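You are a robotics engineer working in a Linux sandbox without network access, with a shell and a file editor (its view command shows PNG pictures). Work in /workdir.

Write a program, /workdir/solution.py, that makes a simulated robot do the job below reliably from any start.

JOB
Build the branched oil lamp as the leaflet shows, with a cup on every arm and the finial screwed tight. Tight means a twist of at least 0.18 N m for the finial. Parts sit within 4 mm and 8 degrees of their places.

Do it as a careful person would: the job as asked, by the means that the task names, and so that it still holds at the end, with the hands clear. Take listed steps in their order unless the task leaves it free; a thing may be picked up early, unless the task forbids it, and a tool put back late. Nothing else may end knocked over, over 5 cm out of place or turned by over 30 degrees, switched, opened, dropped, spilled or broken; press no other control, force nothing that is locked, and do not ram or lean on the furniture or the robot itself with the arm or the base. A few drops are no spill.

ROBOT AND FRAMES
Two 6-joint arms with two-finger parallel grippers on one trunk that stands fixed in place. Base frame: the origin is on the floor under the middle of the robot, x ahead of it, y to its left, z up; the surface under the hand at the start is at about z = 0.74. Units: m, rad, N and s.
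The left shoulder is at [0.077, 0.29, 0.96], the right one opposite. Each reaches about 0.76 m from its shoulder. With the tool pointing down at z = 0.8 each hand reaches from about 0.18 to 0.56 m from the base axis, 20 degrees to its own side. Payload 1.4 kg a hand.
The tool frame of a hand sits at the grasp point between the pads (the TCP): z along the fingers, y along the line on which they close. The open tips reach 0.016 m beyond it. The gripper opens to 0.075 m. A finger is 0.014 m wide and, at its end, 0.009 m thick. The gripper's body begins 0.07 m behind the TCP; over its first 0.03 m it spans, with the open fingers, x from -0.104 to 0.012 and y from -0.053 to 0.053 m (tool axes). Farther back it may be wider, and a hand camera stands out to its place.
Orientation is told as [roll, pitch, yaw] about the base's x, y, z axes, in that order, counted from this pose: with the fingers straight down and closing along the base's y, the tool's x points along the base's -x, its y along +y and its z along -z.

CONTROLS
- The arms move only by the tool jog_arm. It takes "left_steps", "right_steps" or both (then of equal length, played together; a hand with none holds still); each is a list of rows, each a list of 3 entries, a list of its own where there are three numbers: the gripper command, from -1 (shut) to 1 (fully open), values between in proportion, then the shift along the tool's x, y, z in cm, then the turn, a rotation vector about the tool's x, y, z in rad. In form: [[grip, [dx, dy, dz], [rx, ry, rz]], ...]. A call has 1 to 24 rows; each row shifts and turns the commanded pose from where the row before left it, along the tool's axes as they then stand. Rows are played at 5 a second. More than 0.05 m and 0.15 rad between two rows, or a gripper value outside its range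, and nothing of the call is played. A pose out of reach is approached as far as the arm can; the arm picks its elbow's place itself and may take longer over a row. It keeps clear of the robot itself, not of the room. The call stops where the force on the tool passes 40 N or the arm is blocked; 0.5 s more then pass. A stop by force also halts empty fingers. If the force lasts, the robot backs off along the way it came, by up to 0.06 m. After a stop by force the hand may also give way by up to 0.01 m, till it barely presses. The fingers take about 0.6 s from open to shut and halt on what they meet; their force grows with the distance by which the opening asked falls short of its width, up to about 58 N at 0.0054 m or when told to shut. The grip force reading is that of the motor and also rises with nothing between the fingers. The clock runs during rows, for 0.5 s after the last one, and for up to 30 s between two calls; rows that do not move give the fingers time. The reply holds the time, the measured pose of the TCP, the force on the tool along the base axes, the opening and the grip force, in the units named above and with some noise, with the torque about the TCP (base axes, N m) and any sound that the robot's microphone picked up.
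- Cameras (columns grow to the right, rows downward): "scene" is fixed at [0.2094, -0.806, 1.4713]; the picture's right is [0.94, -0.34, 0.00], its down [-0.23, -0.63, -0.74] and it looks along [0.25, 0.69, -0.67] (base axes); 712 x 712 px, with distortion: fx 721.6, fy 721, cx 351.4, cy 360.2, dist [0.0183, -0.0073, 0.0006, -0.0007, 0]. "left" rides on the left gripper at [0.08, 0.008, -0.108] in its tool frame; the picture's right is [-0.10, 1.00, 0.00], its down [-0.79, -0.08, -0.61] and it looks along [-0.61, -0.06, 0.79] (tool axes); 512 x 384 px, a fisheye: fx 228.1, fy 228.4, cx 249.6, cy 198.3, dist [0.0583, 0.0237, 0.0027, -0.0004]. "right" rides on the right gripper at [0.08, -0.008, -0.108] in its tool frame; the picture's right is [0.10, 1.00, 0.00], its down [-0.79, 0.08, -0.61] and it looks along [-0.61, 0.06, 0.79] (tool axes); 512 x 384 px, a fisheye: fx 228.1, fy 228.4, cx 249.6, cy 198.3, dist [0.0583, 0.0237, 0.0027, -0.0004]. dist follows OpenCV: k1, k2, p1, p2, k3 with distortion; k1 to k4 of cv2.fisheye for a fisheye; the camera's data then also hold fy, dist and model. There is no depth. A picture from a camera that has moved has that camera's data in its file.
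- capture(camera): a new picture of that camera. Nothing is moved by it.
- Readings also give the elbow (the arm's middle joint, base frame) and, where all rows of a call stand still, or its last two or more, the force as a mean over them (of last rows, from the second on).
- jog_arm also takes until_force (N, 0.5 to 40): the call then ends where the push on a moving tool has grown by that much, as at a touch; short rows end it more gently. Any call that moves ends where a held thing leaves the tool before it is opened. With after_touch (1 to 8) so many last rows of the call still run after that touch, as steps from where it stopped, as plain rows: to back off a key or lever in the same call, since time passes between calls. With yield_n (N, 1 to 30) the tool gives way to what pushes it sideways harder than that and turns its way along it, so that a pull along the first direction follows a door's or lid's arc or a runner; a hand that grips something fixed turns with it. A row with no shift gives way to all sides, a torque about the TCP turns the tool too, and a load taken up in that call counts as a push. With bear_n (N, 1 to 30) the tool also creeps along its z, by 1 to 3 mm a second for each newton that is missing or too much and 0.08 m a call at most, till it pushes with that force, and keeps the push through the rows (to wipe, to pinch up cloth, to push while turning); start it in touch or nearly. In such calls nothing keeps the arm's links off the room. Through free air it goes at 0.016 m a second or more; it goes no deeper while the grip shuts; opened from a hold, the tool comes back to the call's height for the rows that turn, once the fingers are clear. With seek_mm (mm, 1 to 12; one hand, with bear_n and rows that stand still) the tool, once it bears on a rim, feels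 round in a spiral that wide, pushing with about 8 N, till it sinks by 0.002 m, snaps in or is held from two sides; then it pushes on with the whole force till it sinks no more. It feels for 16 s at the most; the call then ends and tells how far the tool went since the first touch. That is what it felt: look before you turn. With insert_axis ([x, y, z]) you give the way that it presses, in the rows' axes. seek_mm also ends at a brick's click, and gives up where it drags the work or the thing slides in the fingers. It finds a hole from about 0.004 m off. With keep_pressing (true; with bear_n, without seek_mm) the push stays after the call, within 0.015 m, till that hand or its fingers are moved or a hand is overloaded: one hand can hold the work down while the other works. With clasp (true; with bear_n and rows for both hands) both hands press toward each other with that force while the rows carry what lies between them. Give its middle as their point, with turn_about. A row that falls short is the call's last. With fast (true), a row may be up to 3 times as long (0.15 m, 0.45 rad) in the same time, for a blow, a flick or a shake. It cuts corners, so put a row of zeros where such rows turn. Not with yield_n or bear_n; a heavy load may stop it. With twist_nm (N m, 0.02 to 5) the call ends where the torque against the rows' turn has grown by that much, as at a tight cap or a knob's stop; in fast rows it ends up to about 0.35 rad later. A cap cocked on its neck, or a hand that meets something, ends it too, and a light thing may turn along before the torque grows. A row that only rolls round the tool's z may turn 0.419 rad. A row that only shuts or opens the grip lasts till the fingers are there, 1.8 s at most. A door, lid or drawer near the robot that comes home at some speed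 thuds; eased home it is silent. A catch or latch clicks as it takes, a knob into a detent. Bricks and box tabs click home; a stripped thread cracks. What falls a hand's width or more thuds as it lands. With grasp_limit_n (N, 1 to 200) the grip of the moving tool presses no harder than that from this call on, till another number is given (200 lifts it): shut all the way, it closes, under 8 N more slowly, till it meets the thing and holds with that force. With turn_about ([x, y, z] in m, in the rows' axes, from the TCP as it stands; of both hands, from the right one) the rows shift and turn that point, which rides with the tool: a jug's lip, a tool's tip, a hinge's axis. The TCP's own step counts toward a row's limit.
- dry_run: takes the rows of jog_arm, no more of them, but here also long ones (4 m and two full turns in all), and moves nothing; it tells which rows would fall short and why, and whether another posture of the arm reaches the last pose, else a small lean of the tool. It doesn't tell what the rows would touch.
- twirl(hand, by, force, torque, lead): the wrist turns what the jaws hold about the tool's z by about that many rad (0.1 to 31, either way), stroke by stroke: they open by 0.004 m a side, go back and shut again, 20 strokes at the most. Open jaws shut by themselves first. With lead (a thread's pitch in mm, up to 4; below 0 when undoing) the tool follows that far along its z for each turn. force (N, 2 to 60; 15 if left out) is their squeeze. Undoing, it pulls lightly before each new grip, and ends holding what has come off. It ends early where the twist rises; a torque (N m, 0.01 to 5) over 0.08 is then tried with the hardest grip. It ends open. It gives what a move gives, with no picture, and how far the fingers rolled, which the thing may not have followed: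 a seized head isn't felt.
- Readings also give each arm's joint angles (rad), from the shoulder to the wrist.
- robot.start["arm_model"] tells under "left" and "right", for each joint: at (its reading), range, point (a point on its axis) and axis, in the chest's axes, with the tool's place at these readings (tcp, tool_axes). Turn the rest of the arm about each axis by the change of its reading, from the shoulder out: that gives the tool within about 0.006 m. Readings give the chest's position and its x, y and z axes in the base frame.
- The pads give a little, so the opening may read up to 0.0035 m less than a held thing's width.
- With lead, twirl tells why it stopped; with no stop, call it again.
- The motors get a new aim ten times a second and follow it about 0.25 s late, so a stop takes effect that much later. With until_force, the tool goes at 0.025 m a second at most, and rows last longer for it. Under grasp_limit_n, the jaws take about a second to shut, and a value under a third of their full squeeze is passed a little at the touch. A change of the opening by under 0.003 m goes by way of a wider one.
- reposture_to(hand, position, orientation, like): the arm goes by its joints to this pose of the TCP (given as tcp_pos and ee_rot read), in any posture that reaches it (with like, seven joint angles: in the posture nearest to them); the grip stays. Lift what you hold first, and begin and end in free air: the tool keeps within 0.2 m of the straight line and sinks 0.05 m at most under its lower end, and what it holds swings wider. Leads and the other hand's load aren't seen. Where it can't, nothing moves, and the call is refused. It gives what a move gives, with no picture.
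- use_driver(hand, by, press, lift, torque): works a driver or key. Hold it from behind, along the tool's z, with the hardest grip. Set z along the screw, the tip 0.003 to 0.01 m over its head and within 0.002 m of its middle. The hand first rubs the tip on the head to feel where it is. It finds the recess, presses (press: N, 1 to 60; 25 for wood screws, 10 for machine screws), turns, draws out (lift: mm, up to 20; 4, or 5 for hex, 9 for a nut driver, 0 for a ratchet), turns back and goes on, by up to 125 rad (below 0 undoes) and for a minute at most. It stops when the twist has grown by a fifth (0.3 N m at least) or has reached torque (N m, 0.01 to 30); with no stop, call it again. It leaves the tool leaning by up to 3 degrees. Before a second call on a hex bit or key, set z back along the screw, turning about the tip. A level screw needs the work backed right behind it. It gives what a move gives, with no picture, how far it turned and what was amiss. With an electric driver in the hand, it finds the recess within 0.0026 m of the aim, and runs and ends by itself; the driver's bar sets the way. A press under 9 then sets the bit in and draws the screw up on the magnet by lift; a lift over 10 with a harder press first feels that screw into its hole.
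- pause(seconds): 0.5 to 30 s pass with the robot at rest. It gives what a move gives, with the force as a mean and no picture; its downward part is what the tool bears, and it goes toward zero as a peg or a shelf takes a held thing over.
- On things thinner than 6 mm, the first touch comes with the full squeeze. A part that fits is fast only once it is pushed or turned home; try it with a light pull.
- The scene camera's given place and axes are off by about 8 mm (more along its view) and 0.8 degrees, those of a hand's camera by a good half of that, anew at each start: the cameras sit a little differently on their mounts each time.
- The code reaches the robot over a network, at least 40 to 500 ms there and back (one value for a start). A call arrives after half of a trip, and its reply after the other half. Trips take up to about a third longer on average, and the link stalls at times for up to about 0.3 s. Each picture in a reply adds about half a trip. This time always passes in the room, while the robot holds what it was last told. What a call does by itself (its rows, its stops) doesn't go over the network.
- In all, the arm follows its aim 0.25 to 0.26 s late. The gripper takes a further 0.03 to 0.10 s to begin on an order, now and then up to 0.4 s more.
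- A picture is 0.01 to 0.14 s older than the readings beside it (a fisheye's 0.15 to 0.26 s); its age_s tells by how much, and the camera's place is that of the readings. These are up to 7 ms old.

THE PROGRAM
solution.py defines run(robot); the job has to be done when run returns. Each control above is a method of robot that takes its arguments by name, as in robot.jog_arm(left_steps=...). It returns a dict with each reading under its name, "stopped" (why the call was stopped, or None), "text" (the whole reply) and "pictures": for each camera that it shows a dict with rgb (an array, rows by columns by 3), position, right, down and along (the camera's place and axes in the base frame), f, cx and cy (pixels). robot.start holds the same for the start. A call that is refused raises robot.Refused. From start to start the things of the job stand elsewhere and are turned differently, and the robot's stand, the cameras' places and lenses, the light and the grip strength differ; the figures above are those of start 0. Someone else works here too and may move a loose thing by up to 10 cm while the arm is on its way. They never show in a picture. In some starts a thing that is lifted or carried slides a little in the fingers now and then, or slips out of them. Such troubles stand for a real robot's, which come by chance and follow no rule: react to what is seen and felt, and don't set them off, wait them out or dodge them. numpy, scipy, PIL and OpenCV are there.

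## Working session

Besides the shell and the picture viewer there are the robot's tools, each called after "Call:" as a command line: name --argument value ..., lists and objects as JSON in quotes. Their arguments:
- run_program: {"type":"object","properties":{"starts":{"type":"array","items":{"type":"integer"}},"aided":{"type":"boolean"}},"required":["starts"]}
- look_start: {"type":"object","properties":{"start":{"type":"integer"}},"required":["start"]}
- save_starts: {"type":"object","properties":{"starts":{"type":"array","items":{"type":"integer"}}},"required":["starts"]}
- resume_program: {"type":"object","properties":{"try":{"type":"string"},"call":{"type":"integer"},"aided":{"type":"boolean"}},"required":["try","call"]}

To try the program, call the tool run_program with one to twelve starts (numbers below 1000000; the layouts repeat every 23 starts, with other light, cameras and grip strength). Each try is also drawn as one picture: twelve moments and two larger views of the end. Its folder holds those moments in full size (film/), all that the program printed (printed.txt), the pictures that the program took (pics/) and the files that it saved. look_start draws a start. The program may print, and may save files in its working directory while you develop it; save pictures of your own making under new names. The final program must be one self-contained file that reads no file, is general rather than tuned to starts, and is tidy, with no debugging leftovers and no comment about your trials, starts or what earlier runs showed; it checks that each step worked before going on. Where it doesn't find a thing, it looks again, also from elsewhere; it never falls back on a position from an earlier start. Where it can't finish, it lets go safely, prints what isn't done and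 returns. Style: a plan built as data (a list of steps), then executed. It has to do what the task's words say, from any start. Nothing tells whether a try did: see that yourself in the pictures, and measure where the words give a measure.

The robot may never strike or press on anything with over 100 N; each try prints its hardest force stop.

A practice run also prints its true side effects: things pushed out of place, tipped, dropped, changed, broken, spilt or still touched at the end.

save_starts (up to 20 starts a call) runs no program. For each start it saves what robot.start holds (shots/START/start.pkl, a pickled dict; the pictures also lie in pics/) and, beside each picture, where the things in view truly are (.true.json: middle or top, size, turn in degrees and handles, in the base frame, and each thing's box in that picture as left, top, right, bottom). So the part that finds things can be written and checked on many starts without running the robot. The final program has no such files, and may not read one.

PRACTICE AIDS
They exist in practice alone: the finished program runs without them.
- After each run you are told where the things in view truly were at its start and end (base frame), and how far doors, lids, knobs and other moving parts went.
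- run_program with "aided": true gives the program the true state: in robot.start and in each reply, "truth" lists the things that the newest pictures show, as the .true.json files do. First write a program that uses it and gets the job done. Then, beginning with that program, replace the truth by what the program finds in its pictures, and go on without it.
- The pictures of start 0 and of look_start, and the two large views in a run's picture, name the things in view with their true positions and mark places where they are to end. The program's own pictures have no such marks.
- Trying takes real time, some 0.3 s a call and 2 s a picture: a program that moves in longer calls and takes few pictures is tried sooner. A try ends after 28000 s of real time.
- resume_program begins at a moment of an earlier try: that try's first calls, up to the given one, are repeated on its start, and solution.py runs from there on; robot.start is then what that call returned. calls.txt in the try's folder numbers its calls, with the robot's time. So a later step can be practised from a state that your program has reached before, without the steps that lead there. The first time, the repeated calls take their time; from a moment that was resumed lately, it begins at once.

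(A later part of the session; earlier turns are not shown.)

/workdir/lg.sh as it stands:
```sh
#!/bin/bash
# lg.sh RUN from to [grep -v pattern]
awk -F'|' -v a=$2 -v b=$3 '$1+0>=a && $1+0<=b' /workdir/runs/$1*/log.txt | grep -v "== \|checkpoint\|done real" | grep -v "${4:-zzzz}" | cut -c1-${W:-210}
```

Call:
run_program --starts '[96,97,98,99,100,101,108,110]'

```text
start 96: the program ran to its end; ended at 2712 s after 1148 calls; force stops 0; side effects: none; picture: runs/029_start96/film.png
truly, at the start (base frame, m): lamp foot middle [0.527, 0.03, 0.849], turned -106.0 degrees; drip dish middle [0.703, -0.151, 0.751], turned 105.0 degrees; short baluster middle [0.362, -0.207, 0.755], turned 133.0 degrees; cross hub middle [0.734, -0.363, 0.749], turned -1.0 degrees; long lamp arm middle [0.374, 0.408, 0.769], turned 91.0 degrees; oil cup middle [0.543, 0.159, 0.754], turned 173.0 degrees; long lamp arm middle [0.414, 0.409, 0.769], turned 91.0 degrees; oil cup middle [0.63, 0.196, 0.754], turned -112.0 degrees; long lamp arm middle [0.454, 0.409, 0.769], turned 91.0 degrees; oil cup middle [0.337, 0.143, 0.754], turned 97.0 degrees; long lamp arm middle [0.592, 0.285, 0.747], turned 10.0 degrees; oil cup middle [0.487, 0.239, 0.754], turned -6.0 degrees; tall baluster middle [0.457, -0.15, 0.77], turned -58.0 degrees; straight hub middle [0.373, -0.063, 0.749], turned 19.0 degrees; short lamp arm middle [0.412, 0.24, 0.747], turned 6.0 degrees; oil cup middle [0.364, 0.055, 0.754], turned -108.0 degrees
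truly, at the end (base frame, m): lamp foot middle [0.358, -0.102, 0.849], turned -37.0 degrees; drip dish middle [0.359, -0.101, 0.775], turned 102.0 degrees; short baluster middle [0.358, -0.101, 0.801], turned 133.0 degrees; cross hub middle [0.358, -0.102, 0.825], turned 51.0 degrees; long lamp arm middle [0.399, -0.05, 0.841], turned 51.0 degrees; oil cup middle [0.426, -0.017, 0.87], turned 174.0 degrees; long lamp arm middle [0.307, -0.06, 0.841], turned 141.0 degrees; oil cup middle [0.314, -0.157, 0.949], turned -155.0 degrees; long lamp arm middle [0.317, -0.153, 0.841], turned -129.0 degrees; oil cup middle [0.274, -0.035, 0.87], turned 67.0 degrees; long lamp arm middle [0.41, -0.142, 0.841], turned -39.0 degrees; oil cup middle [0.402, -0.046, 0.949], turned -22.0 degrees; tall baluster middle [0.358, -0.101, 0.864], turned -45.0 degrees; straight hub middle [0.358, -0.102, 0.903], turned 52.0 degrees; short lamp arm middle [0.387, -0.064, 0.92], turned 52.0 degrees; oil cup middle [0.291, -0.186, 0.87], turned -147.0 degrees
226 mount cross hub 1 of 1: the cross hub is not where it was
1148 undone [] 0

start 97: the program ran to its end; ended at 3284 s after 1330 calls; force stops 0; side effects: none; picture: runs/029_start97/film.png
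truly, at the start (base frame, m): lamp foot middle [0.543, -0.008, 0.849], turned -147.0 degrees; drip dish middle [0.591, -0.283, 0.751], turned 33.0 degrees; short baluster middle [0.403, -0.077, 0.755], turned -14.0 degrees; cross hub middle [0.534, -0.436, 0.749], turned -172.0 degrees; long lamp arm middle [0.341, 0.304, 0.747], turned 117.0 degrees; oil cup middle [0.379, -0.162, 0.754], turned 14.0 degrees; long lamp arm middle [0.354, 0.239, 0.747], turned -17.0 degrees; oil cup middle [0.315, -0.021, 0.754], turned 89.0 degrees; long lamp arm middle [0.403, 0.456, 0.748], turned 54.0 degrees; oil cup middle [0.51, 0.16, 0.754], turned -98.0 degrees; long lamp arm middle [0.656, 0.19, 0.747], turned 55.0 degrees; oil cup middle [0.675, 0.318, 0.754], turned 154.0 degrees; tall baluster middle [0.661, -0.453, 0.77], turned -77.0 degrees; straight hub middle [0.412, -0.385, 0.749], turned 98.0 degrees; short lamp arm middle [0.608, 0.137, 0.747], turned 164.0 degrees; oil cup middle [0.62, -0.153, 0.754], turned -18.0 degrees
truly, at the end (base frame, m): lamp foot middle [0.368, -0.11, 0.849], turned -139.0 degrees; drip dish middle [0.368, -0.109, 0.775], turned 65.0 degrees; short baluster middle [0.369, -0.109, 0.801], turned 56.0 degrees; cross hub middle [0.368, -0.11, 0.825], turned -141.0 degrees; long lamp arm middle [0.419, -0.068, 0.841], turned 39.0 degrees; oil cup middle [0.31, -0.15, 0.949], turned 23.0 degrees; long lamp arm middle [0.41, -0.161, 0.841], turned -51.0 degrees; oil cup middle [0.301, -0.027, 0.87], turned 90.0 degrees; long lamp arm middle [0.327, -0.059, 0.841], turned 129.0 degrees; oil cup middle [0.452, -0.042, 0.87], turned -163.0 degrees; long lamp arm middle [0.317, -0.151, 0.841], turned -141.0 degrees; oil cup middle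 [0.427, -0.069, 0.949], turned 96.0 degrees; tall baluster middle [0.369, -0.11, 0.864], turned -22.0 degrees; straight hub middle [0.368, -0.11, 0.903], turned -146.0 degrees; short lamp arm middle [0.329, -0.136, 0.92], turned -146.0 degrees; oil cup middle [0.437, -0.193, 0.87], turned -12.0 degrees
60 place the foot: the foot is not where it was
866 mount short arm 2 of 2: the short arm does not sit in the fingers as it should
870 find the parts: the short arm slipped out of the fingers
1330 undone [] 0

start 98: the program ran to its end; ended at 3050 s after 1288 calls; force stops 0; side effects: none; picture: runs/029_start98/film.png
truly, at the start (base frame, m): lamp foot middle [0.438, -0.133, 0.849], turned -66.0 degrees; drip dish middle [0.69, -0.317, 0.751], turned -65.0 degrees; short baluster middle [0.448, -0.581, 0.755], turned -71.0 degrees; cross hub middle [0.463, -0.405, 0.749], turned 4.0 degrees; long lamp arm middle [0.633, 0.363, 0.747], turned -36.0 degrees; oil cup middle [0.484, 0.011, 0.754], turned 30.0 degrees; long lamp arm middle [0.386, 0.43, 0.747], turned -42.0 degrees; oil cup middle [0.363, 0.118, 0.754], turned 34.0 degrees; long lamp arm middle [0.621, -0.078, 0.748], turned 30.0 degrees; oil cup middle [0.592, 0.12, 0.754], turned 69.0 degrees; long lamp arm middle [0.349, 0.218, 0.747], turned 123.0 degrees; oil cup middle [0.333, 0.01, 0.754], turned 176.0 degrees; tall baluster middle [0.354, -0.344, 0.77], turned 79.0 degrees; straight hub middle [0.344, -0.41, 0.749], turned 138.0 degrees; short lamp arm middle [0.513, 0.098, 0.747], turned 178.0 degrees; oil cup middle [0.401, 0.017, 0.754], turned 30.0 degrees
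truly, at the end (base frame, m): lamp foot middle [0.372, -0.109, 0.849], turned -46.0 degrees; drip dish middle [0.372, -0.108, 0.775], turned -15.0 degrees; short baluster middle [0.372, -0.108, 0.801], turned -66.0 degrees; cross hub middle [0.372, -0.109, 0.825], turned -138.0 degrees; long lamp arm middle [0.323, -0.152, 0.841], turned -138.0 degrees; oil cup middle [0.3, -0.028, 0.87], turned -2.0 degrees; long lamp arm middle [0.421, -0.065, 0.841], turned 42.0 degrees; oil cup middle [0.292, -0.18, 0.87], turned -2.0 degrees; long lamp arm middle [0.416, -0.158, 0.841], turned -48.0 degrees; oil cup middle [0.444, -0.19, 0.87], turned 25.0 degrees; long lamp arm middle [0.328, -0.06, 0.841], turned 132.0 degrees; oil cup middle [0.318, -0.155, 0.949], turned 167.0 degrees; tall baluster middle [0.372, -0.109, 0.864], turned 154.0 degrees; straight hub middle [0.372, -0.109, 0.903], turned -139.0 degrees; short lamp arm middle [0.408, -0.078, 0.92], turned 41.0 degrees; oil cup middle [0.453, -0.037, 0.87], turned 19.0 degrees
270 mount long arm 1 of 4: the long arm slipped out of the fingers
343 mount long arm 2 of 4: the long arm is not where it was
481 mount long arm 4 of 4: the fingers did not close on the long arm as they should
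900 mount short arm 2 of 2: the left hand was held up
1288 undone [] 0

start 99: the program ran to its end; ended at 3121 s after 1290 calls; force stops 0; side effects: none; picture: runs/029_start99/film.png
truly, at the start (base frame, m): lamp foot middle [0.324, -0.118, 0.849], turned -80.0 degrees; drip dish middle [0.614, -0.269, 0.751], turned 72.0 degrees; short baluster middle [0.283, -0.429, 0.755], turned 166.0 degrees; cross hub middle [0.657, -0.503, 0.749], turned 69.0 degrees; long lamp arm middle [0.308, 0.106, 0.747], turned 130.0 degrees; oil cup middle [0.401, 0.035, 0.754], turned 58.0 degrees; long lamp arm middle [0.466, 0.117, 0.747], turned -158.0 degrees; oil cup middle [0.606, -0.066, 0.754], turned -84.0 degrees; long lamp arm middle [0.43, 0.363, 0.753], turned -6.0 degrees; oil cup middle [0.269, 0.296, 0.754], turned 76.0 degrees; long lamp arm middle [0.588, 0.262, 0.748], turned 98.0 degrees; oil cup middle [0.496, -0.18, 0.754], turned 19.0 degrees; tall baluster middle [0.484, -0.275, 0.77], turned 5.0 degrees; straight hub middle [0.325, -0.31, 0.749], turned -134.0 degrees; short lamp arm middle [0.64, 0.142, 0.747], turned 176.0 degrees; oil cup middle [0.605, -0.148, 0.754], turned 18.0 degrees
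truly, at the end (base frame, m): lamp foot middle [0.351, -0.106, 0.849], turned -46.0 degrees; drip dish middle [0.352, -0.105, 0.775], turned 102.0 degrees; short baluster middle [0.351, -0.106, 0.801], turned -73.0 degrees; cross hub middle [0.351, -0.106, 0.825], turned 132.0 degrees; long lamp arm middle [0.307, -0.057, 0.841], turned 132.0 degrees; oil cup middle [0.272, -0.178, 0.87], turned 71.0 degrees; long lamp arm middle [0.396, -0.154, 0.841], turned -48.0 degrees; oil cup middle [0.404, -0.059, 0.949], turned -73.0 degrees; long lamp arm middle [0.303, -0.15, 0.841], turned -138.0 degrees; oil cup middle [0.298, -0.153, 0.949], turned 90.0 degrees; long lamp arm middle [0.4, -0.062, 0.841], turned 42.0 degrees; oil cup middle [0.279, -0.026, 0.87], turned 37.0 degrees; tall baluster middle [0.352, -0.106, 0.864], turned -34.0 degrees; straight hub middle [0.351, -0.106, 0.903], turned -138.0 degrees; short lamp arm middle [0.386, -0.074, 0.92], turned 42.0 degrees; oil cup middle [0.431, -0.033, 0.87], turned 4.0 degrees
227 mount long arm 1 of 4: the long arm slipped out of the fingers
375 mount long arm 3 of 4: the long arm does not sit in the fingers as it should
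392 mount long arm 3 of 4: the long arm is not where it was
545 mount long arm 4 of 4: the right hand was held up
797 mount short arm 1 of 2: the fingers did not close on the short arm as they should
810 mount short arm 1 of 2: the short arm slipped out of the fingers
922 mount short arm 2 of 2: the short arm slipped out of the fingers
1290 undone [] 0

start 100: the program ran to its end; ended at 3629 s after 1478 calls; force stops 0; side effects: none; picture: runs/029_start100/film.png
truly, at the start (base frame, m): lamp foot middle [0.342, -0.154, 0.849], turned -94.0 degrees; drip dish middle [0.528, -0.263, 0.751], turned 159.0 degrees; short baluster middle [0.465, -0.137, 0.755], turned -165.0 degrees; cross hub middle [0.384, -0.334, 0.749], turned 129.0 degrees; long lamp arm middle [0.297, 0.283, 0.766], turned 62.0 degrees; oil cup middle [0.34, -0.021, 0.754], turned -57.0 degrees; long lamp arm middle [0.567, 0.052, 0.747], turned 118.0 degrees; oil cup middle [0.315, 0.053, 0.754], turned -21.0 degrees; long lamp arm middle [0.576, 0.385, 0.747], turned -134.0 degrees; oil cup middle [0.415, -0.006, 0.754], turned -103.0 degrees; long lamp arm middle [0.555, 0.168, 0.748], turned 0.0 degrees; oil cup middle [0.416, 0.064, 0.754], turned -75.0 degrees; tall baluster middle [0.291, -0.438, 0.77], turned -2.0 degrees; straight hub middle [0.379, -0.457, 0.749], turned 171.0 degrees; short lamp arm middle [0.551, -0.058, 0.747], turned -162.0 degrees; oil cup middle [0.313, 0.172, 0.754], turned 169.0 degrees
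truly, at the end (base frame, m): lamp foot middle [0.362, -0.115, 0.849], turned -125.0 degrees; drip dish middle [0.361, -0.115, 0.775], turned 143.0 degrees; short baluster middle [0.363, -0.116, 0.801], turned -134.0 degrees; cross hub middle [0.362, -0.115, 0.825], turned -128.0 degrees; long lamp arm middle [0.321, -0.167, 0.841], turned -128.0 degrees; oil cup middle [0.447, -0.181, 0.87], turned -67.0 degrees; long lamp arm middle [0.414, -0.156, 0.841], turned -38.0 degrees; oil cup middle [0.277, -0.048, 0.87], turned -18.0 degrees; long lamp arm middle [0.31, -0.075, 0.841], turned 142.0 degrees; oil cup middle [0.404, -0.06, 0.949], turned -101.0 degrees; long lamp arm middle [0.402, -0.063, 0.841], turned 52.0 degrees; oil cup middle [0.428, -0.03, 0.87], turned -89.0 degrees; tall baluster middle [0.363, -0.115, 0.864], turned 5.0 degrees; straight hub middle [0.362, -0.115, 0.903], turned -127.0 degrees; short lamp arm middle [0.39, -0.078, 0.92], turned 53.0 degrees; oil cup middle [0.319, -0.172, 0.949], turned 133.0 degrees
491 mount long arm 4 of 4: the long arm slipped out of the fingers
541 mount long arm 4 of 4: the right hand was held up
646 mount long arm 4 of 4: no long arm can be taken
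1478 undone [] 0

start 101: the program ran to its end; ended at 1628 s after 639 calls; force stops 0; side effects: none; picture: runs/029_start101/film.png
truly, at the start (base frame, m): lamp foot middle [0.338, -0.194, 0.849], turned -125.0 degrees; drip dish middle [0.7, -0.514, 0.751], turned 23.0 degrees; short baluster middle [0.449, -0.401, 0.755], turned 127.0 degrees; cross hub middle [0.388, -0.686, 0.749], turned -7.0 degrees; long lamp arm middle [0.648, 0.082, 0.749], turned -14.0 degrees; oil cup middle [0.443, -0.003, 0.754], turned 171.0 degrees; long lamp arm middle [0.632, -0.193, 0.747], turned -73.0 degrees; oil cup middle [0.303, -0.018, 0.754], turned 174.0 degrees; long lamp arm middle [0.276, 0.074, 0.748], turned 82.0 degrees; oil cup middle [0.48, -0.259, 0.754], turned 177.0 degrees; long lamp arm middle [0.645, 0.034, 0.747], turned -65.0 degrees; oil cup middle [0.541, -0.087, 0.754], turned -104.0 degrees; tall baluster middle [0.594, -0.382, 0.77], turned 100.0 degrees; straight hub middle [0.349, -0.368, 0.749], turned 0.0 degrees; short lamp arm middle [0.293, 0.192, 0.747], turned 101.0 degrees; oil cup middle [0.553, -0.195, 0.754], turned 112.0 degrees
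truly, at the end (base frame, m): lamp foot middle [0.358, -0.113, 0.849], turned -130.0 degrees; drip dish middle [0.357, -0.113, 0.775], turned 106.0 degrees; short baluster middle [0.359, -0.113, 0.801], turned 173.0 degrees; cross hub middle [0.358, -0.113, 0.825], turned 139.0 degrees; long lamp arm middle [0.646, 0.128, 0.747], turned -70.0 degrees; oil cup middle [0.443, -0.003, 0.754], turned 171.0 degrees; long lamp arm middle [0.35, 0.252, 0.748], turned -107.0 degrees; oil cup middle [0.46, 0.325, 0.754], turned -136.0 degrees; long lamp arm middle [0.408, -0.156, 0.839], turned -41.0 degrees; oil cup middle [0.48, -0.259, 0.754], turned 177.0 degrees; long lamp arm middle [0.581, 0.31, 0.747], turned -15.0 degrees; oil cup middle [0.541, -0.087, 0.754], turned -104.0 degrees; tall baluster middle [0.594, -0.382, 0.77], turned 100.0 degrees; straight hub middle [0.349, -0.368, 0.749], turned 0.0 degrees; short lamp arm middle [0.293, 0.191, 0.747], turned 102.0 degrees; oil cup middle [0.553, -0.195, 0.754], turned 112.0 degrees
237 mount long arm 1 of 4: the long arm slipped out of the fingers
258 mount long arm 1 of 4: the fingers did not close on the long arm as they should
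268 mount long arm 1 of 4: the fingers did not close on the long arm as they should
277 mount long arm 1 of 4: the fingers did not close on the long arm as they should
286 mount long arm 1 of 4: the fingers did not close on the long arm as they should
295 mount long arm 1 of 4: the fingers did not close on the long arm as they should
304 mount long arm 1 of 4: the fingers did not close on the long arm as they should
312 mount long arm 1 of 4: the long arm slipped out of the fingers
449 mount long arm 2 of 4: the long arm slipped out of the fingers
469 mount long arm 2 of 4: the long arm slipped out of the fingers
489 mount long arm 2 of 4: the fingers did not close on the long arm as they should
498 mount long arm 2 of 4: the fingers did not close on the long arm as they should
506 mount long arm 2 of 4: the long arm slipped out of the fingers
526 mount long arm 2 of 4: the fingers did not close on the long arm as they should
536 mount long arm 2 of 4: the long arm slipped out of the fingers
555 mount long arm 2 of 4: the long arm slipped out of the fingers
573 mount long arm 2 of 4: the long arm slipped out of the fingers
607 mount long arm 2 of 4: the long arm is not where it was
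629 mount long arm 2 of 4: the fingers did not close on the long arm as they should
638 mount long arm 2 of 4: the fingers did not close on the long arm as they should
639 undone ['mount long arm 2 of 4'] 17

start 108: the program ran to its end; ended at 2802 s after 992 calls; force stops 0; side effects: none; picture: runs/029_start108/film.png
truly, at the start (base frame, m): lamp foot middle [0.491, -0.166, 0.849], turned -84.0 degrees; drip dish middle [0.554, -0.471, 0.751], turned 178.0 degrees; short baluster middle [0.526, -0.689, 0.755], turned -53.0 degrees; cross hub middle [0.375, -0.566, 0.749], turned -56.0 degrees; long lamp arm middle [0.345, -0.201, 0.747], turned -81.0 degrees; oil cup middle [0.525, -0.026, 0.754], turned 84.0 degrees; long lamp arm middle [0.489, 0.249, 0.769], turned 73.0 degrees; oil cup middle [0.33, -0.019, 0.754], turned 174.0 degrees; long lamp arm middle [0.403, 0.076, 0.747], turned -149.0 degrees; oil cup middle [0.696, -0.163, 0.754], turned 54.0 degrees; long lamp arm middle [0.668, 0.277, 0.747], turned -12.0 degrees; oil cup middle [0.609, -0.181, 0.754], turned -171.0 degrees; tall baluster middle [0.523, -0.336, 0.77], turned -40.0 degrees; straight hub middle [0.674, -0.465, 0.749], turned 11.0 degrees; short lamp arm middle [0.643, 0.012, 0.747], turned 102.0 degrees; oil cup middle [0.66, -0.076, 0.754], turned -131.0 degrees
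truly, at the end (base frame, m): lamp foot middle [0.377, -0.115, 0.849], turned -53.0 degrees; drip dish middle [0.377, -0.114, 0.775], turned -49.0 degrees; short baluster middle [0.377, -0.115, 0.801], turned 97.0 degrees; cross hub middle [0.377, -0.115, 0.825], turned 38.0 degrees; long lamp arm middle [0.337, -0.063, 0.841], turned 128.0 degrees; oil cup middle [0.311, -0.029, 0.87], turned 96.0 degrees; long lamp arm middle [0.429, -0.075, 0.841], turned 38.0 degrees; oil cup middle [0.431, -0.399, 0.754], turned 114.0 degrees; long lamp arm middle [0.417, -0.167, 0.841], turned -52.0 degrees; oil cup middle [0.696, -0.163, 0.754], turned 54.0 degrees; long lamp arm middle [0.325, -0.155, 0.841], turned -142.0 degrees; oil cup middle [0.443, -0.2, 0.87], turned 169.0 degrees; tall baluster middle [0.377, -0.115, 0.864], turned -34.0 degrees; straight hub middle [0.377, -0.115, 0.903], turned 38.0 degrees; short lamp arm middle [0.674, 0.017, 0.747], turned 107.0 degrees; oil cup middle [0.462, -0.05, 0.87], turned -120.0 degrees
547 mount long arm 4 of 4: the fingers did not close on the long arm as they should
861 mount short arm 1 of 2: the fingers did not close on the short arm as they should
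871 mount short arm 1 of 2: the fingers did not close on the short arm as they should
882 mount short arm 1 of 2: the fingers did not close on the short arm as they should
896 mount short arm 1 of 2: the fingers did not close on the short arm as they should
909 mount short arm 1 of 2: the fingers did not close on the short arm as they should
924 mount short arm 1 of 2: the fingers did not close on the short arm as they should
936 mount short arm 1 of 2: the fingers did not close on the short arm as they should
947 mount short arm 1 of 2: the fingers did not close on the short arm as they should
959 mount short arm 1 of 2: the fingers did not close on the short arm as they should
969 mount short arm 1 of 2: the fingers did not close on the short arm as they should
979 mount short arm 1 of 2: the fingers did not close on the short arm as they should
990 mount short arm 1 of 2: the fingers did not close on the short arm as they should
992 undone ['mount short arm 1 of 2'] 8

start 110: the program ran to its end; ended at 1760 s after 817 calls; force stops 0; side effects: none; picture: runs/029_start110/film.png
truly, at the start (base frame, m): lamp foot middle [0.49, 0.01, 0.849], turned -90.0 degrees; drip dish middle [0.568, -0.17, 0.751], turned -85.0 degrees; short baluster middle [0.344, -0.309, 0.755], turned 135.0 degrees; cross hub middle [0.463, -0.317, 0.749], turned 112.0 degrees; long lamp arm middle [0.473, 0.515, 0.753], turned 180.0 degrees; oil cup middle [0.395, 0.135, 0.754], turned -163.0 degrees; long lamp arm middle [0.44, 0.253, 0.753], turned 167.0 degrees; oil cup middle [0.347, 0.281, 0.754], turned 174.0 degrees; long lamp arm middle [0.47, 0.39, 0.769], turned 90.0 degrees; oil cup middle [0.626, 0.196, 0.754], turned 137.0 degrees; long lamp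 arm middle [0.658, 0.458, 0.747], turned -98.0 degrees; oil cup middle [0.665, -0.025, 0.754], turned 174.0 degrees; tall baluster middle [0.438, -0.439, 0.77], turned -28.0 degrees; straight hub middle [0.442, -0.107, 0.749], turned 160.0 degrees; short lamp arm middle [0.496, 0.158, 0.747], turned -52.0 degrees; oil cup middle [0.323, 0.168, 0.754], turned 25.0 degrees
truly, at the end (base frame, m): lamp foot middle [0.37, -0.111, 0.849], turned -49.0 degrees; drip dish middle [0.37, -0.112, 0.775], turned -36.0 degrees; short baluster middle [0.397, -0.097, 0.784], turned -161.0 degrees; cross hub middle [0.463, -0.317, 0.749], turned 112.0 degrees; long lamp arm middle [0.473, 0.515, 0.753], turned 180.0 degrees; oil cup middle [0.395, 0.135, 0.754], turned -163.0 degrees; long lamp arm middle [0.44, 0.253, 0.753], turned 167.0 degrees; oil cup middle [0.347, 0.281, 0.754], turned 174.0 degrees; long lamp arm middle [0.47, 0.39, 0.769], turned 90.0 degrees; oil cup middle [0.626, 0.196, 0.754], turned 137.0 degrees; long lamp arm middle [0.658, 0.458, 0.747], turned -98.0 degrees; oil cup middle [0.665, -0.025, 0.754], turned 174.0 degrees; tall baluster middle [0.438, -0.439, 0.77], turned -28.0 degrees; straight hub middle [0.352, -0.484, 0.749], turned 73.0 degrees; short lamp arm middle [0.496, 0.158, 0.747], turned -52.0 degrees; oil cup middle [0.323, 0.168, 0.754], turned 25.0 degrees
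130 mount dish 1 of 1: the dish slipped out of the fingers
197 mount short baluster 1 of 1: the short baluster slipped out of the fingers
220 mount short baluster 1 of 1: the short baluster does not sit in the fingers as it should
277 mount short baluster 1 of 1: the short baluster slipped out of the fingers
297 mount short baluster 1 of 1: the short baluster does not sit in the fingers as it should
323 mount short baluster 1 of 1: the short baluster does not sit in the fingers as it should
357 mount short baluster 1 of 1: the short baluster does not sit in the fingers as it should
389 mount short baluster 1 of 1: the fingers did not close on the short baluster as they should
398 mount short baluster 1 of 1: the short baluster does not sit in the fingers as it should
404 find the parts: the right hand was held up
519 mount short baluster 1 of 1: the short baluster does not go on the rod
614 mount short baluster 1 of 1: the right hand was held up
758 mount short baluster 1 of 1: the short baluster does not go on the rod
816 mount short baluster 1 of 1: the short baluster does not sit on the rod
817 undone ['mount short baluster 1 of 1'] 20
```

```bash
cd /workdir; W=210 ./lg.sh 029_start101 215 330 "plan_\|glide" | cut -c1-210
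```

```text
217|476   fit cross hub [ 0.3  0.2 -0.   0.1 -0.  -0. ] l=0.73 s=0.75/102 loc [0]
221|486   end [-0.26  0.6   0.24  0.35 -0.09  0.17]
226|489   fit cross hub [-0.  -0.1 -0.1  0.1 -0.  -0. ] l=0.32 s=0.58/144,0.00/0 loc [0, 0]
226|489   sits [ 0.   -0.06 -0.55  0.23  0.05 -0.28]
226|489  > pick left long arm[274.  76. 749.] grasp pinch [64.  1.  7.] z [-0.47 -0.88  0.04] d 10.5
230|502   fit long arm [-0.  -0.  -0.  -0.3 -0.4 -0.1] l=0.78 s=0.74/182 loc [1]
231|507    settle [ 0.3 -0.2  1.1]
232|507   fit long arm [-0.1  0.1 -0.  -0.  -0.3 -0.1] l=0.75 s=0.65/176 loc [1]
233|511    settle [-0.4 -0.3  0.2]
234|513   width 5.9 of 6.9
236|514   fit long arm [-0.6 -0.3  0.2 -0.7  0.  -0.7] l=0.77 s=0.74/53 loc [1]
236|514  > hand_over left grasp pinch [ 0.  0. 12.] z [-0.06  0.   -1.  ] d 9.4
237|520    STOP jog_arm stopped in row 16 (left hand): the held thing left the tool; the comma
237|520 PRINT mount long arm 1 of 4: the long arm slipped out of the fingers
248|540  search 5 found [('long arm', [286.0, 99.0, 747.0], 0.77)] missing {}
248|540  > pick left long arm[286.  99. 747.] grasp pinch [  0.   0. -14.] z [ 0.   -0.99 -0.13] d 13.3
252|554   fit long arm [-0.2  0.2 -0.  -0.6 -0.2  0.2] l=0.74 s=0.65/226 loc [1]
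253|558    settle [-0.8  0.9 -0.1]
254|558   fit long arm [ 0.3 -0.1  0.3 -0.1 -0.9  0.2] l=0.77 s=0.66/214 loc [1]
255|563    settle [0.2 0.7 0.8]
256|564   width 0.0 of 7.0
258|567 PRINT mount long arm 1 of 4: the fingers did not close on the long arm as they should
258|567  > pick left long arm[286.  99. 748.] grasp pinch [  0.   0. -14.] z [ 0.   -0.99 -0.15] d 12.8
261|574   fit long arm [ 0.1 -0.   0.2  0.  -0.1  0. ] l=0.77 s=0.71/219 loc [1]
262|579    settle [0.4 0.3 0.5]
263|579   fit long arm [ 0.1  0.   0.1 -0.1 -0.3  0.1] l=0.79 s=0.70/220 loc [1]
265|587    settle [-0.3  1.  -0.9] [0.3 0.  0.5]
266|589   width 0.2 of 7.0
268|592 PRINT mount long arm 1 of 4: the fingers did not close on the long arm as they should
268|592  > pick left long arm[286.  99. 748.] grasp pinch [  0.   0. -15.] z [ 0.   -0.99 -0.15] d 12.1
271|599   fit long arm [ 0.1 -0.   0.1  0.  -0.1 -0. ] l=0.76 s=0.69/220 loc [1]
272|604    settle [-0.2 -0.1  0. ]
273|604   fit long arm [ 0.1  0.   0.1 -0.2 -0.4  0.1] l=0.79 s=0.68/219 loc [1]
274|608    settle [-0.3  0.7 -0. ]
275|610   width 0.1 of 7.0
277|613 PRINT mount long arm 1 of 4: the fingers did not close on the long arm as they should
277|613  > pick left long arm[287. 100. 749.] grasp pinch [  0.   0. -14.] z [ 0.   -0.99 -0.16] d 12.2
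280|620   fit long arm [ 0.1 -0.1  0.1  0.   0.1 -0.1] l=0.75 s=0.66/219 loc [1]
281|624    settle [-0.4 -0.3 -0.4]
282|624   fit long arm [ 0.1 -0.   0.1  0.2 -0.  -0. ] l=0.78 s=0.70/220 loc [1]
283|629    settle [-0.7 -0.1  0. ]
284|630   width 0.1 of 7.0
286|633 PRINT mount long arm 1 of 4: the fingers did not close on the long arm as they should
286|633  > pick left long arm[287.  99. 749.] grasp pinch [  0.   0. -15.] z [ 0.   -0.99 -0.17] d 12.0
289|641   fit long arm [ 0.  -0.   0.  -0.2  0.   0. ] l=0.74 s=0.66/220 loc [1]
290|646    settle [0.1 0.6 0.9]
291|646   fit long arm [ 0.1 -0.   0.   0.1 -0.1 -0. ] l=0.76 s=0.65/220 loc [1]
292|650    settle [ 0.7 -0.7  0.6]
293|652   width 0.1 of 7.0
295|655 PRINT mount long arm 1 of 4: the fingers did not close on the long arm as they should
295|655  > pick left long arm[287.  99. 749.] grasp pinch [  0.  -0. -13.] z [ 0.   -0.99 -0.15] d 10.8
298|662   fit long arm [ 0.1 -0.   0.1  0.1 -0.2  0. ] l=0.78 s=0.73/220 loc [1]
299|666    settle [0.1 0.2 0.6]
300|666   fit long arm [ 0. -0.  0.  0.  0.  0.] l=0.78 s=0.70/220 loc [1]
301|671    settle [ 0.  -0.2 -0.4]
302|672   width 0.0 of 7.0
304|675 PRINT mount long arm 1 of 4: the fingers did not close on the long arm as they should
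304|675  > pick left long arm[287. 100. 749.] grasp pinch [  0.   0. -14.] z [ 0.   -0.98 -0.19] d 11.0
307|684   fit long arm [-0.1  0.1  0.1  0.1  0.4  0. ] l=0.79 s=0.72/213 loc [1]
308|688    settle [-0.4 -0.1  0.3]
309|688   fit long arm [ 0.1 -0.   0.1 -0.1  0.   0. ] l=0.78 s=0.68/210 loc [1]
310|692    settle [ 0.3  0.1 -0.4]
311|695   width 6.0 of 7.0
312|696    STOP jog_arm stopped in row 4 (left hand): the held thing left the tool; the comman
312|696 PRINT mount long arm 1 of 4: the long arm slipped out of the fingers
323|717  search 5 found [('long arm', [273.0, 108.0, 747.0], 0.79)] missing {}
323|717  > pick left long arm[273. 108. 747.] grasp pinch [63. -0.  7.] z [-0.05 -0.99 -0.13] d 13.3
326|747   fit long arm [-0.  -0.  -0.  -0.1  0.2 -0.1] l=0.76 s=0.68/176 loc [1]
327|751    settle [-0.2  1.3 -0.6]
328|751   fit long arm [ 0.  -0.1 -0.  -0.  -0.3 -0.1] l=0.76 s=0.67/181 loc [0]
329|756    settle [ 0.3 -0.  -0.4]
330|758   width 5.9 of 6.9
```

```bash
cd /workdir; W=210 ./lg.sh 029_start108 845 940 "plan_\|glide" | cut -c1-210; cat vw.py ovs.py picks.py
```

```text
847|2300   fit straight hub [-0.5 -0.3 -0.4 -0.   0.   0.3] l=0.50 s=0.87/118,0.67/118 loc [0, 0]
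847|2300   sits [ 0.12  0.03 -1.62 -0.05 -0.11  0.87]
847|2300  > pick right short arm[634.   8. 746.] grasp pinch [48.  3. 22.] z [ 0.11 -0.56 -0.82] d 13.3
853|2324   fit short arm [ 0.5  0.2  0.   0.3 -0.1 -0.1] l=0.45 s=0.42/143 loc [1]
855|2334    settle [ 1.4 -0.5  1.6] [ 0.4 -0.5 -0.6]
856|2334   fit short arm [0.5 0.2 0.  0.2 0.2 0.2] l=0.28 s=0.36/93 loc [1]
858|2344    settle [ 0.5 -0.8 -1.6] [-0.2 -0.9 -0. ]
859|2346   width 11.3 of 18.8
861|2349 PRINT mount short arm 1 of 2: the fingers did not close on the short arm as they should
861|2349  > pick right short arm[638.   7. 746.] grasp pinch [48.  3. 22.] z [ 0.1  -0.52 -0.85] d 12.6
864|2360   fit short arm [ 0.3  0.5  0.   0.2 -0.3  0.6] l=0.39 s=0.50/139 loc [1]
865|2366    settle [ 0.9 -0.6  0.5]
866|2366   fit short arm [ 0.4  0.3  0.  -0.1 -0.2  0.1] l=0.33 s=0.45/100 loc [1]
868|2375    settle [ 1.5 -1.1  1.9] [ 0.5 -0.9  0.3]
869|2377   width 11.1 of 18.8
871|2381 PRINT mount short arm 1 of 2: the fingers did not close on the short arm as they should
871|2381  > pick right short arm[646.  13. 748.] grasp pinch [48.  3. 22.] z [ 0.12 -0.48 -0.87] d 13.4
874|2393   fit short arm [ 0.4  0.3  0.   0.5 -0.1  0.3] l=0.40 s=0.54/138 loc [1]
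876|2403    settle [1.7 0.3 2.8] [ 0.1 -0.4 -0.9]
877|2403   fit short arm [-0.  -0.1  0.  -0.2 -0.4 -0.1] l=0.31 s=0.55/93 loc [1]
879|2412    settle [-0.5 -1.5 -1.5] [ 0.1 -1.1 -0.3]
880|2414   width 10.9 of 18.8
882|2418 PRINT mount short arm 1 of 2: the fingers did not close on the short arm as they should
882|2418  > pick right short arm[650.  12. 749.] grasp pinch [ 7.  2. 13.] z [-0.38 -0.61 -0.69] d 12.8
886|2433   fit short arm [ 0.  -0.  -0.  -0.2 -0.2 -0. ] l=0.29 s=0.40/161 loc [1]
888|2443    settle [ 1.1 -0.2  2.5] [-0.5 -0.6 -0.7]
889|2443   fit short arm [ 0.1  0.3 -0.1  0.4  0.8 -0.2] l=0.28 s=0.35/135 loc [1]
893|2461    settle [0.8 0.7 0.9] [1.1 0.1 0.9] [-1.  -0.7 -2.4] [0.5 0.8 1.5]
894|2463   width 0.3 of 6.9
896|2467 PRINT mount short arm 1 of 2: the fingers did not close on the short arm as they should
896|2467  > pick right short arm[649.   9. 750.] grasp pinch [49.  2. 22.] z [-0.07 -0.57 -0.82] d 10.2
900|2481   fit short arm [ 0.2  0.3  0.   0.1 -0.7  0.4] l=0.29 s=0.43/154 loc [1]
901|2487    settle [ 0.3 -0.2 -0.4]
902|2487   fit short arm [-0.4 -1.  -0.   0.5 -0.1 -3.8] l=0.45 s=0.53/70 loc [1]
906|2504    settle [-0.6  0.3 -1.4] [3.  0.8 4.6] [-1.4 -0.7 -2.1] [-2.  -0.6 -0.8]
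907|2507   width 0.0 of 18.8
909|2510 PRINT mount short arm 1 of 2: the fingers did not close on the short arm as they should
909|2510  > pick left short arm[653.   3. 751.] grasp pinch [23.  3. 14.] z [ 0.55 -0.47 -0.69] d 11.4
915|2536   fit short arm [-0.1  0.2 -0.1  0.3  0.5  0.7] l=0.14 s=0.22/166 loc [1]
916|2543    settle [1.  1.1 0.1]
917|2543   fit short arm [-0.3  0.3 -0.1 -0.   0.6  0.3] l=0.14 s=0.42/96 loc [1]
921|2561    settle [1.6 0.9 3.4] [-0.6 -0.3 -1.3] [ 0.1 -0.3 -1.2] [-0.   0.3  0.3]
922|2563   width 0.0 of 6.9
924|2567 PRINT mount short arm 1 of 2: the fingers did not close on the short arm as they should
924|2567  > pick left short arm[656.   1. 752.] grasp pinch [23.  2. 13.] z [ 0.54 -0.57 -0.61] d 11.9
927|2581   fit short arm [ 0.2 -0.   0.   0.8  0.4  1.4] l=0.13 s=0.27/170 loc [1]
931|2600    settle [2.7 1.7 3. ] [-1.2  0.  -1.8] [-1.4  0.1 -3.9] [ 0.5 -0.1  1.2]
932|2600   fit short arm [ 0.3 -0.5 -0.1 -0.   0.  -0.4] l=0.18 s=0.37/118 loc [1]
933|2606    settle [0.6 0.6 0.7]
934|2608   width 0.3 of 6.9
936|2611 PRINT mount short arm 1 of 2: the fingers did not close on the short arm as they should
936|2611  > pick left short arm[656.   1. 752.] grasp pinch [23.  3. 13.] z [ 0.56 -0.51 -0.65] d 13.4
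939|2627   fit short arm [ 0.3  0.7  0.   0.9 -0.3  1.5] l=0.12 s=0.26/170 loc [1]
940|2633    settle [ 0.6  0.8 -0.1]
import sys,cv2,glob,numpy as np
run=sys.argv[1]; ims=[]
for n in map(int,sys.argv[2:]):
    f=sorted(glob.glob(f'/workdir/runs/{run}/views/*.png'),key=lambda f:abs(int(f[-8:-4])-n))[0]
    im=cv2.imread(f)[...,:3].copy(); cv2.putText(im,f[-8:-4],(5,20),0,0.6,(0,255,255),2); ims.append(im)
while len(ims)%3 and len(ims)>3: ims.append(ims[0]*0)
cv2.imwrite('/workdir/v/m.png',np.vstack([np.hstack(ims[i:i+3]) for i in range(0,len(ims),3)]))
import cv2,numpy as np,glob,sys
# ovs.py RUN start:n,n,n ... [-w width]
run=sys.argv[1]; rows=[]; W=512
for a in sys.argv[2:]:
    if a.startswith('w='): W=int(a[2:]); continue
    s,ns=a.split(':')
    for n in ns.split(','):
        for f in sorted(glob.glob(f'/workdir/runs/{run}_start{s}/ov/{int(n):04d}*.jpg'))[:1]:
            im=cv2.imread(f)[:,:W]; rows.append(np.pad(im,((0,0),(0,W-im.shape[1]),(0,0))))
k=max(1536//W,1)
while len(rows)%k: rows.append(rows[0]*0)
cv2.imwrite('v/m.png',np.vstack([np.hstack(rows[i:i+k]) for i in range(0,len(rows),k)]))
import glob,re,sys,collections,numpy as np
rows=[]
for d in sorted(sum([glob.glob(f'runs/{r}_start*') for r in sys.argv[1:]],[])):
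    L=open(d+'/log.txt').read().split('\n')
    for i,l in enumerate(L):
        m=re.search(r'> pick (\w+) (.*?)\[(.*?)\] grasp pinch \[(.*?)\] z \[(.*?)\] d (\S+)',l)
        if not m: continue
        kind=m.group(2); p=np.array(m.group(4).split(),float); z=np.array(m.group(5).split(),float); dep=float(m.group(6))
        out='ok'; w=None; n=0; fit=None
        for l2 in L[i+1:]:
            if '  > ' in l2:
                n+=1
                if n==2 or 'pick' in l2: break
            if ' width ' in l2 and w is None: w=re.search(r'width (\S+) of (\S+)',l2).groups()
            if 'PRINT' in l2: out=l2.split(': ')[-1][-34:]+(' [later]' if n else ''); break
        if 'arm' in kind:
            W=float(w[1]) if w else 0
            t={18.8:'disc',11.2:'block',6.9:'tube',7.0:'peg',30.8:'blockZ',57.6:'ends'}.get(W,'?')
        else: t=w[1] if w else '?'
        rows.append((kind.split()[-1],t,out,dep,d[5:],l.split('|')[0],z,w,m.group(3)))
C=collections.defaultdict(list)
for r in rows: C[r[:2]].append(r)
for k,v in sorted(C.items()):
    ok=[r for r in v if r[2]=='ok']; print(k,len(ok),'/',len(v),'depth ok',np.percentile([r[3] for r in ok],[10,50,90]).round(1) if ok else '')
    for r in v:
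        if r[2]!='ok': print('     ',r[4],r[5],r[2],'d',r[3],r[6],r[7],r[8])
```

```bash
cd /workdir; python3 vw.py 029_start101 252 254 263 272 300 309; cp v/m.png v/a.png; python3 ovs.py 029 w=256 108:853,856,864,866,874,877,886,889,900,902,915,917; cp v/m.png v/b.png; python3 picks.py 026 027 028 029 | grep -v "^      026\|^      027" | cut -c1-170
```

```text
('arm', '?') 0 / 10 depth ok 
      028_start86 558 the left hand was held up d 12.4 [ 0.65 -0.66 -0.38] None 676.  71. 747.
      028_start86 960 the short arm is not where it was d 12.0 [ 0.   -0.76  0.65] None  599. -100.  748.
      028_start88 871 the left hand was held up d 8.6 [-0.08 -0.78  0.63] None 299. 465. 749.
      029_start101 602 the long arm is not where it was d 13.4 [ 0.54  0.   -0.84] None 647.  85. 750.
      029_start98 336 the long arm is not where it was d 13.5 [ 0.   -0.76  0.65] None 620. -82. 748.
      029_start98 890 the left hand was held up d 12.1 [ 0.  -0.8 -0.6] None 659. 229. 747.
      029_start99 385 the long arm is not where it was d 10.7 [-0.15  0.95 -0.28] None 343. 106. 747.
('arm', 'block') 13 / 15 depth ok [ 3.5 10.1 11.4]
('arm', 'disc') 100 / 120 depth ok [ 8.6 11.1 12.6]
      028_start69 774 ort arm slipped out of the fingers d 3.4 [ 0.18  0.47 -0.86] ('17.6', '18.8') 540. 384. 766.
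      028_start71 281 ong arm slipped out of the fingers d 11.8 [-0.21 -0.97 -0.14] ('17.9', '18.8') 585. 202. 748.
      028_start72 435 the left hand was held up [later] d 10.2 [ 0.07 -0.89  0.46] ('17.5', '18.8') 633. 126. 748.
      028_start86 538 ong arm slipped out of the fingers d 9.0 [ 0.02 -0.54 -0.84] ('17.9', '18.8') 671.  72. 747.
      028_start88 791 ong arm slipped out of the fingers [later] d 12.0 [ 0.05 -0.98 -0.18] ('17.9', '18.8') 310. 119. 747.
      029_start108 847 se on the short arm as they should d 13.3 [ 0.11 -0.56 -0.82] ('11.3', '18.8') 634.   8. 746.
      029_start108 861 se on the short arm as they should d 12.6 [ 0.1  -0.52 -0.85] ('11.1', '18.8') 638.   7. 746.
      029_start108 871 se on the short arm as they should d 13.4 [ 0.12 -0.48 -0.87] ('10.9', '18.8') 646.  13. 748.
      029_start108 896 se on the short arm as they should d 10.2 [-0.07 -0.57 -0.82] ('0.0', '18.8') 649.   9. 750.
      029_start108 947 se on the short arm as they should d 11.4 [-0.02 -0.58 -0.82] ('0.0', '18.8') 656.   1. 752.
      029_start108 959 se on the short arm as they should d 11.0 [-0.02 -0.55 -0.83] ('0.3', '18.8') 655.   9. 753.
      029_start108 969 se on the short arm as they should d 7.8 [-0.09 -0.46 -0.88] ('0.1', '18.8') 655.   7. 753.
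      029_start108 979 se on the short arm as they should d 7.4 [-0.08 -0.32 -0.94] ('0.0', '18.8') 648.   9. 753.
('arm', 'ends') 66 / 73 depth ok [11.1 11.9 12.3]
      028_start71 1282 se on the short arm as they should d 9.5 [ 0.   -0.75 -0.66] ('62.0', '57.6') 602.  52. 748.
      028_start86 946 se on the short arm as they should d 13.5 [ 0.   -0.79  0.61] ('10.9', '57.6')  598. -100.  748.
      029_start99 785 se on the short arm as they should d 11.1 [ 0.   -0.79 -0.61] ('63.4', '57.6') 602.  72. 748.
      029_start99 797 ort arm slipped out of the fingers [later] d 12.5 [ 0.   -0.79 -0.61] ('55.0', '57.6') 601.  72. 748.
('arm', 'peg') 81 / 109 depth ok [12.5 13.2 13.5]
      028_start72 477 ose on the long arm as they should d 10.5 [ 0.   -0.72  0.69] ('11.3', '7.0') 491. 457. 766.
      028_start72 490 ose on the long arm as they should d 9.7 [ 0.   -0.62  0.78] ('11.2', '7.0') 492. 456. 766.
      028_start88 851 ose on the long arm as they should d 11.0 [ 0.   -0.99 -0.11] ('10.8', '7.0') 300. 465. 748.
      028_start88 880 ose on the long arm as they should d 9.8 [ 0.   -1.   -0.09] ('11.3', '7.0') 295. 458. 749.
      029_start100 480 ong arm slipped out of the fingers [later] d 13.1 [ 0.   -0.99 -0.1 ] ('6.0', '7.0') 486. 192. 747.
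      029_start101 248 ose on the long arm as they should d 13.3 [ 0.   -0.99 -0.13] ('0.0', '7.0') 286.  99. 747.
      029_start101 258 ose on the long arm as they should d 12.8 [ 0.   -0.99 -0.15] ('0.2', '7.0') 286.  99. 748.
      029_start101 268 ose on the long arm as they should d 12.1 [ 0.   -0.99 -0.15] ('0.1', '7.0') 286.  99. 748.
      029_start101 277 ose on the long arm as they should d 12.2 [ 0.   -0.99 -0.16] ('0.1', '7.0') 287. 100. 749.
      029_start101 286 ose on the long arm as they should d 12.0 [ 0.   -0.99 -0.17] ('0.1', '7.0') 287.  99. 749.
      029_start101 295 ose on the long arm as they should d 10.8 [ 0.   -0.99 -0.15] ('0.0', '7.0') 287.  99. 749.
      029_start101 304 ong arm slipped out of the fingers d 11.0 [ 0.   -0.98 -0.19] ('6.0', '7.0') 287. 100. 749.
      029_start101 438 ong arm slipped out of the fingers d 13.2 [ 0.   -0.99 -0.17] ('6.0', '7.0') 342. 337. 746.
      029_start101 459 ong arm slipped out of the fingers d 13.4 [ 0.   -0.99 -0.17] ('6.0', '7.0') 332. 336. 747.
      029_start101 479 ose on the long arm as they should d 12.9 [ 0.   -0.99 -0.15] ('0.2', '7.0') 326. 335. 747.
      029_start101 489 ose on the long arm as they should d 13.4 [ 0.   -0.99 -0.17] ('0.0', '7.0') 326. 335. 748.
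      029_start101 498 ong arm slipped out of the fingers d 13.0 [ 0.   -0.98 -0.18] ('5.9', '7.0') 328. 334. 748.
      029_start101 516 ose on the long arm as they should d 13.4 [ 0.   -1.   -0.01] ('0.0', '7.0') 330. 335. 748.
      029_start101 526 ong arm slipped out of the fingers [later] d 11.2 [ 0. -1. -0.] ('6.3', '7.0') 330. 335. 748.
      029_start101 546 ong arm slipped out of the fingers d 13.5 [ 0.   -0.99 -0.17] ('5.9', '7.0') 350. 260. 747.
      029_start101 565 ong arm slipped out of the fingers d 13.4 [ 0.   -0.99 -0.14] ('6.3', '7.0') 343. 259. 747.
      029_start108 538 ose on the long arm as they should d 13.2 [ 0.  -0.8  0.6] ('11.2', '7.0') 439.  82. 747.
      029_start97 855 ot sit in the fingers as it should d 13.2 [ 0.   -0.99 -0.12] ('6.1', '7.0') 406. 494. 747.
      029_start98 258 ong arm slipped out of the fingers d 13.4 [ 0.   -1.    0.09] ('6.1', '7.0') 350. 219. 747.
      029_start99 217 ong arm slipped out of the fingers d 13.0 [ 0.   -0.99 -0.11] ('5.9', '7.0') 316. 106. 748.
      029_start99 913 ort arm slipped out of the fingers d 13.4 [ 0.    0.98 -0.18] ('6.1', '7.0') 384. 428. 747.
('arm', 'tube') 34 / 50 depth ok [ 7.  12.1 13.2]
      028_start70 469 the right hand finds no way [later] d 13.4 [ 0.06 -1.   -0.01] ('6.8', '6.9') 334. 393. 747.
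      028_start81 319 the right hand finds no way [later] d 13.4 [-0.66 -0.75 -0.05] ('6.0', '6.9') 600. 212. 748.
      028_start86 571 ong arm slipped out of the fingers d 11.8 [ 0.61 -0.69 -0.39] ('5.9', '6.9') 677.  69. 747.
      028_start88 861 ose on the long arm as they should d 13.4 [ 0.18 -0.98  0.06] ('0.2', '6.9') 301. 464. 749.
      029_start101 226 ong arm slipped out of the fingers [later] d 10.5 [-0.47 -0.88  0.04] ('5.9', '6.9') 274.  76. 749.
      029_start101 619 ose on the long arm as they should d 13.3 [-0.04 -1.   -0.08] ('0.0', '6.9') 347. 251. 747.
      029_start101 629 ose on the long arm as they should d 13.3 [-0.11 -0.97 -0.2 ] ('0.4', '6.9') 347. 251. 747.
      029_start108 882 se on the short arm as they should d 12.8 [-0.38 -0.61 -0.69] ('0.3', '6.9') 650.  12. 749.
      029_start108 909 se on the short arm as they should d 11.4 [ 0.55 -0.47 -0.69] ('0.0', '6.9') 653.   3. 751.
      029_start108 924 se on the short arm as they should d 11.9 [ 0.54 -0.57 -0.61] ('0.3', '6.9') 656.   1. 752.
      029_start108 936 se on the short arm as they should d 13.4 [ 0.56 -0.51 -0.65] ('0.3', '6.9') 656.   1. 752.
      029_start98 468 ose on the long arm as they should d 12.6 [0.38 0.92 0.06] ('0.0', '6.9') 635. 360. 749.
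('baluster', '24.8') 18 / 18 depth ok [0.4 3.  5.2]
('baluster', '26.8') 2 / 2 depth ok [1.7 1.7 1.7]
('baluster', '35.8') 28 / 37 depth ok [4.8 6.9 8.3]
      029_start110 187 aluster slipped out of the fingers d 7.7 [-0.05  0.22 -0.97] ('34.9', '35.8')  347. -302.  755.
      029_start110 209 ot sit in the fingers as it should d 7.2 [ 0.25 -0.03 -0.97] ('32.8', '35.8')  362. -273.  755.
      029_start110 266 aluster slipped out of the fingers [later] d 7.5 [-0.31 -0.07 -0.95] ('32.8', '35.8')  336. -306.  754.
      029_start110 287 ot sit in the fingers as it should d 8.0 [-0.23  0.04 -0.97] ('32.9', '35.8')  338. -323.  755.
      029_start110 313 ot sit in the fingers as it should d 7.2 [-0.3  -0.18 -0.94] ('37.2', '35.8')  346. -305.  755.
      029_start110 340 ot sit in the fingers as it should [later] d 7.7 [-0.12 -0.18 -0.98] ('32.8', '35.8')  345. -305.  755.
      029_start110 378  the short baluster as they should d 6.7 [-0.21  0.08 -0.98] ('29.9', '35.8')  338. -308.  755.
      029_start110 389 ot sit in the fingers as it should d 7.5 [-0.3  -0.08 -0.95] ('37.2', '35.8')  339. -310.  754.
      029_start110 635 rt baluster does not go on the rod [later] d 8.7 [-0.24 -0.01 -0.97] ('36.9', '35.8')  342. -312.  755.
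('baluster', '?') 0 / 1 depth ok 
      029_start97 55 the foot is not where it was d 4.0 [ 0.    0.01 -1.  ] None 401. -76. 755.
('bowl', '53.0') 16 / 16 depth ok [0.9 1.5 3.1]
('cup', '19.0') 1 / 1 depth ok [4.4 4.4 4.4]
('cup', '40.6') 132 / 133 depth ok [0.7 1.8 3.7]
('cup', '?') 0 / 3 depth ok 
      028_start81 537 the cup is not where it was d 0.8 [-0.03  0.   -1.  ] None 237.  22. 754.
      028_start84 612 the cup is not where it was d 2.6 [-0.07  0.2  -0.98] None 392. 100. 754.
      028_start88 162 the finial is not where it was d 1.7 [-0.09  0.24 -0.97] None  405. -241.  754.
('dish', '24.0') 25 / 26 depth ok [ 8.6 10.5 11.5]
      029_start110 118 he dish slipped out of the fingers d 11.6 [ 0.13 -0.22 -0.97] ('21.9', '24.0')  567. -159.  751.
('dish', '?') 0 / 1 depth ok 
      028_start71 78 the dish is not where it was d 7.5 [ 0.14  0.13 -0.98] None  548. -339.  751.
('finial', '26.8') 5 / 21 depth ok [ 9.5 10.5 12.1]
      028_start69 970 1146|2679 PRINT undone [] 0 [later] d 11.7 [-0.14  0.13 -0.98] ('26.0', '26.8')  562. -346.  762.
      028_start70 1033 1208|2818 PRINT undone [] 0 [later] d 11.6 [ 0.12 -0.11 -0.99] ('25.7', '26.8')  470. -471.  762.
      028_start71 1591 1765|4246 PRINT undone [] 0 [later] d 11.9 [ 0.12 -0.1  -0.99] ('26.7', '26.8')  341. -310.  761.
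      028_start81 1336 1513|3713 PRINT undone [] 0 [later] d 11.9 [ 0.14 -0.06 -0.99] ('26.4', '26.8')  384. -321.  762.
      028_start84 1309 the finial does not sit on the rod [later] d 11.4 [ 0.06  0.15 -0.99] ('25.9', '26.8')  462. -344.  762.
      028_start86 1287 1463|3873 PRINT undone [] 0 [later] d 12.5 [ 0.14 -0.23 -0.96] ('25.7', '26.8')  327. -299.  762.
      029_start100 1306 1478|3629 PRINT undone [] 0 [later] d 12.8 [ 0.12 -0.08 -0.99] ('26.5', '26.8')  277. -280.  762.
      029_start96 981 1148|2712 PRINT undone [] 0 [later] d 11.8 [-0.12  0.11 -0.99] ('26.2', '26.8')  534. -278.  762.
      029_start97 1161 1330|3284 PRINT undone [] 0 [later] d 11.6 [-0.15  0.   -0.99] ('25.7', '26.8')  381. -476.  762.
      029_start98 1113 1288|3050 PRINT undone [] 0 [later] d 12.0 [-0.1   0.2  -0.97] ('25.7', '26.8')  561. -381.  762.
      029_start99 1116 1290|3121 PRINT undone [] 0 [later] d 12.0 [-0.26 -0.09 -0.96] ('26.2', '26.8')  422. -401.  762.
('hub', '22.2') 14 / 14 depth ok [ 8.5  9.7 11.1]
('hub', '58.2') 33 / 39 depth ok [ 8.4 10.2 11.5]
      028_start71 677 traight hub does not go on the rod [later] d 8.2 [ 0.   -0.07 -1.  ] ('57.7', '58.2')  277. -544.  749.
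      028_start71 915 traight hub does not go on the rod [later] d 8.5 [ 0.   -0.09 -1.  ] ('57.6', '58.2')  336. -317.  749.
      028_start81 751 traight hub does not go on the rod [later] d 7.7 [ 0.   0.1 -1. ] ('57.7', '58.2')  305. -580.  749.
      028_start84 786 traight hub does not go on the rod [later] d 8.4 [ 0.    0.12 -0.99] ('57.4', '58.2')  474. -263.  749.
('hub', '?') 0 / 1 depth ok 
      029_start96 221 the cross hub is not where it was d 11.6 [ 0.    0.73 -0.68] None  731. -370.  749.
```

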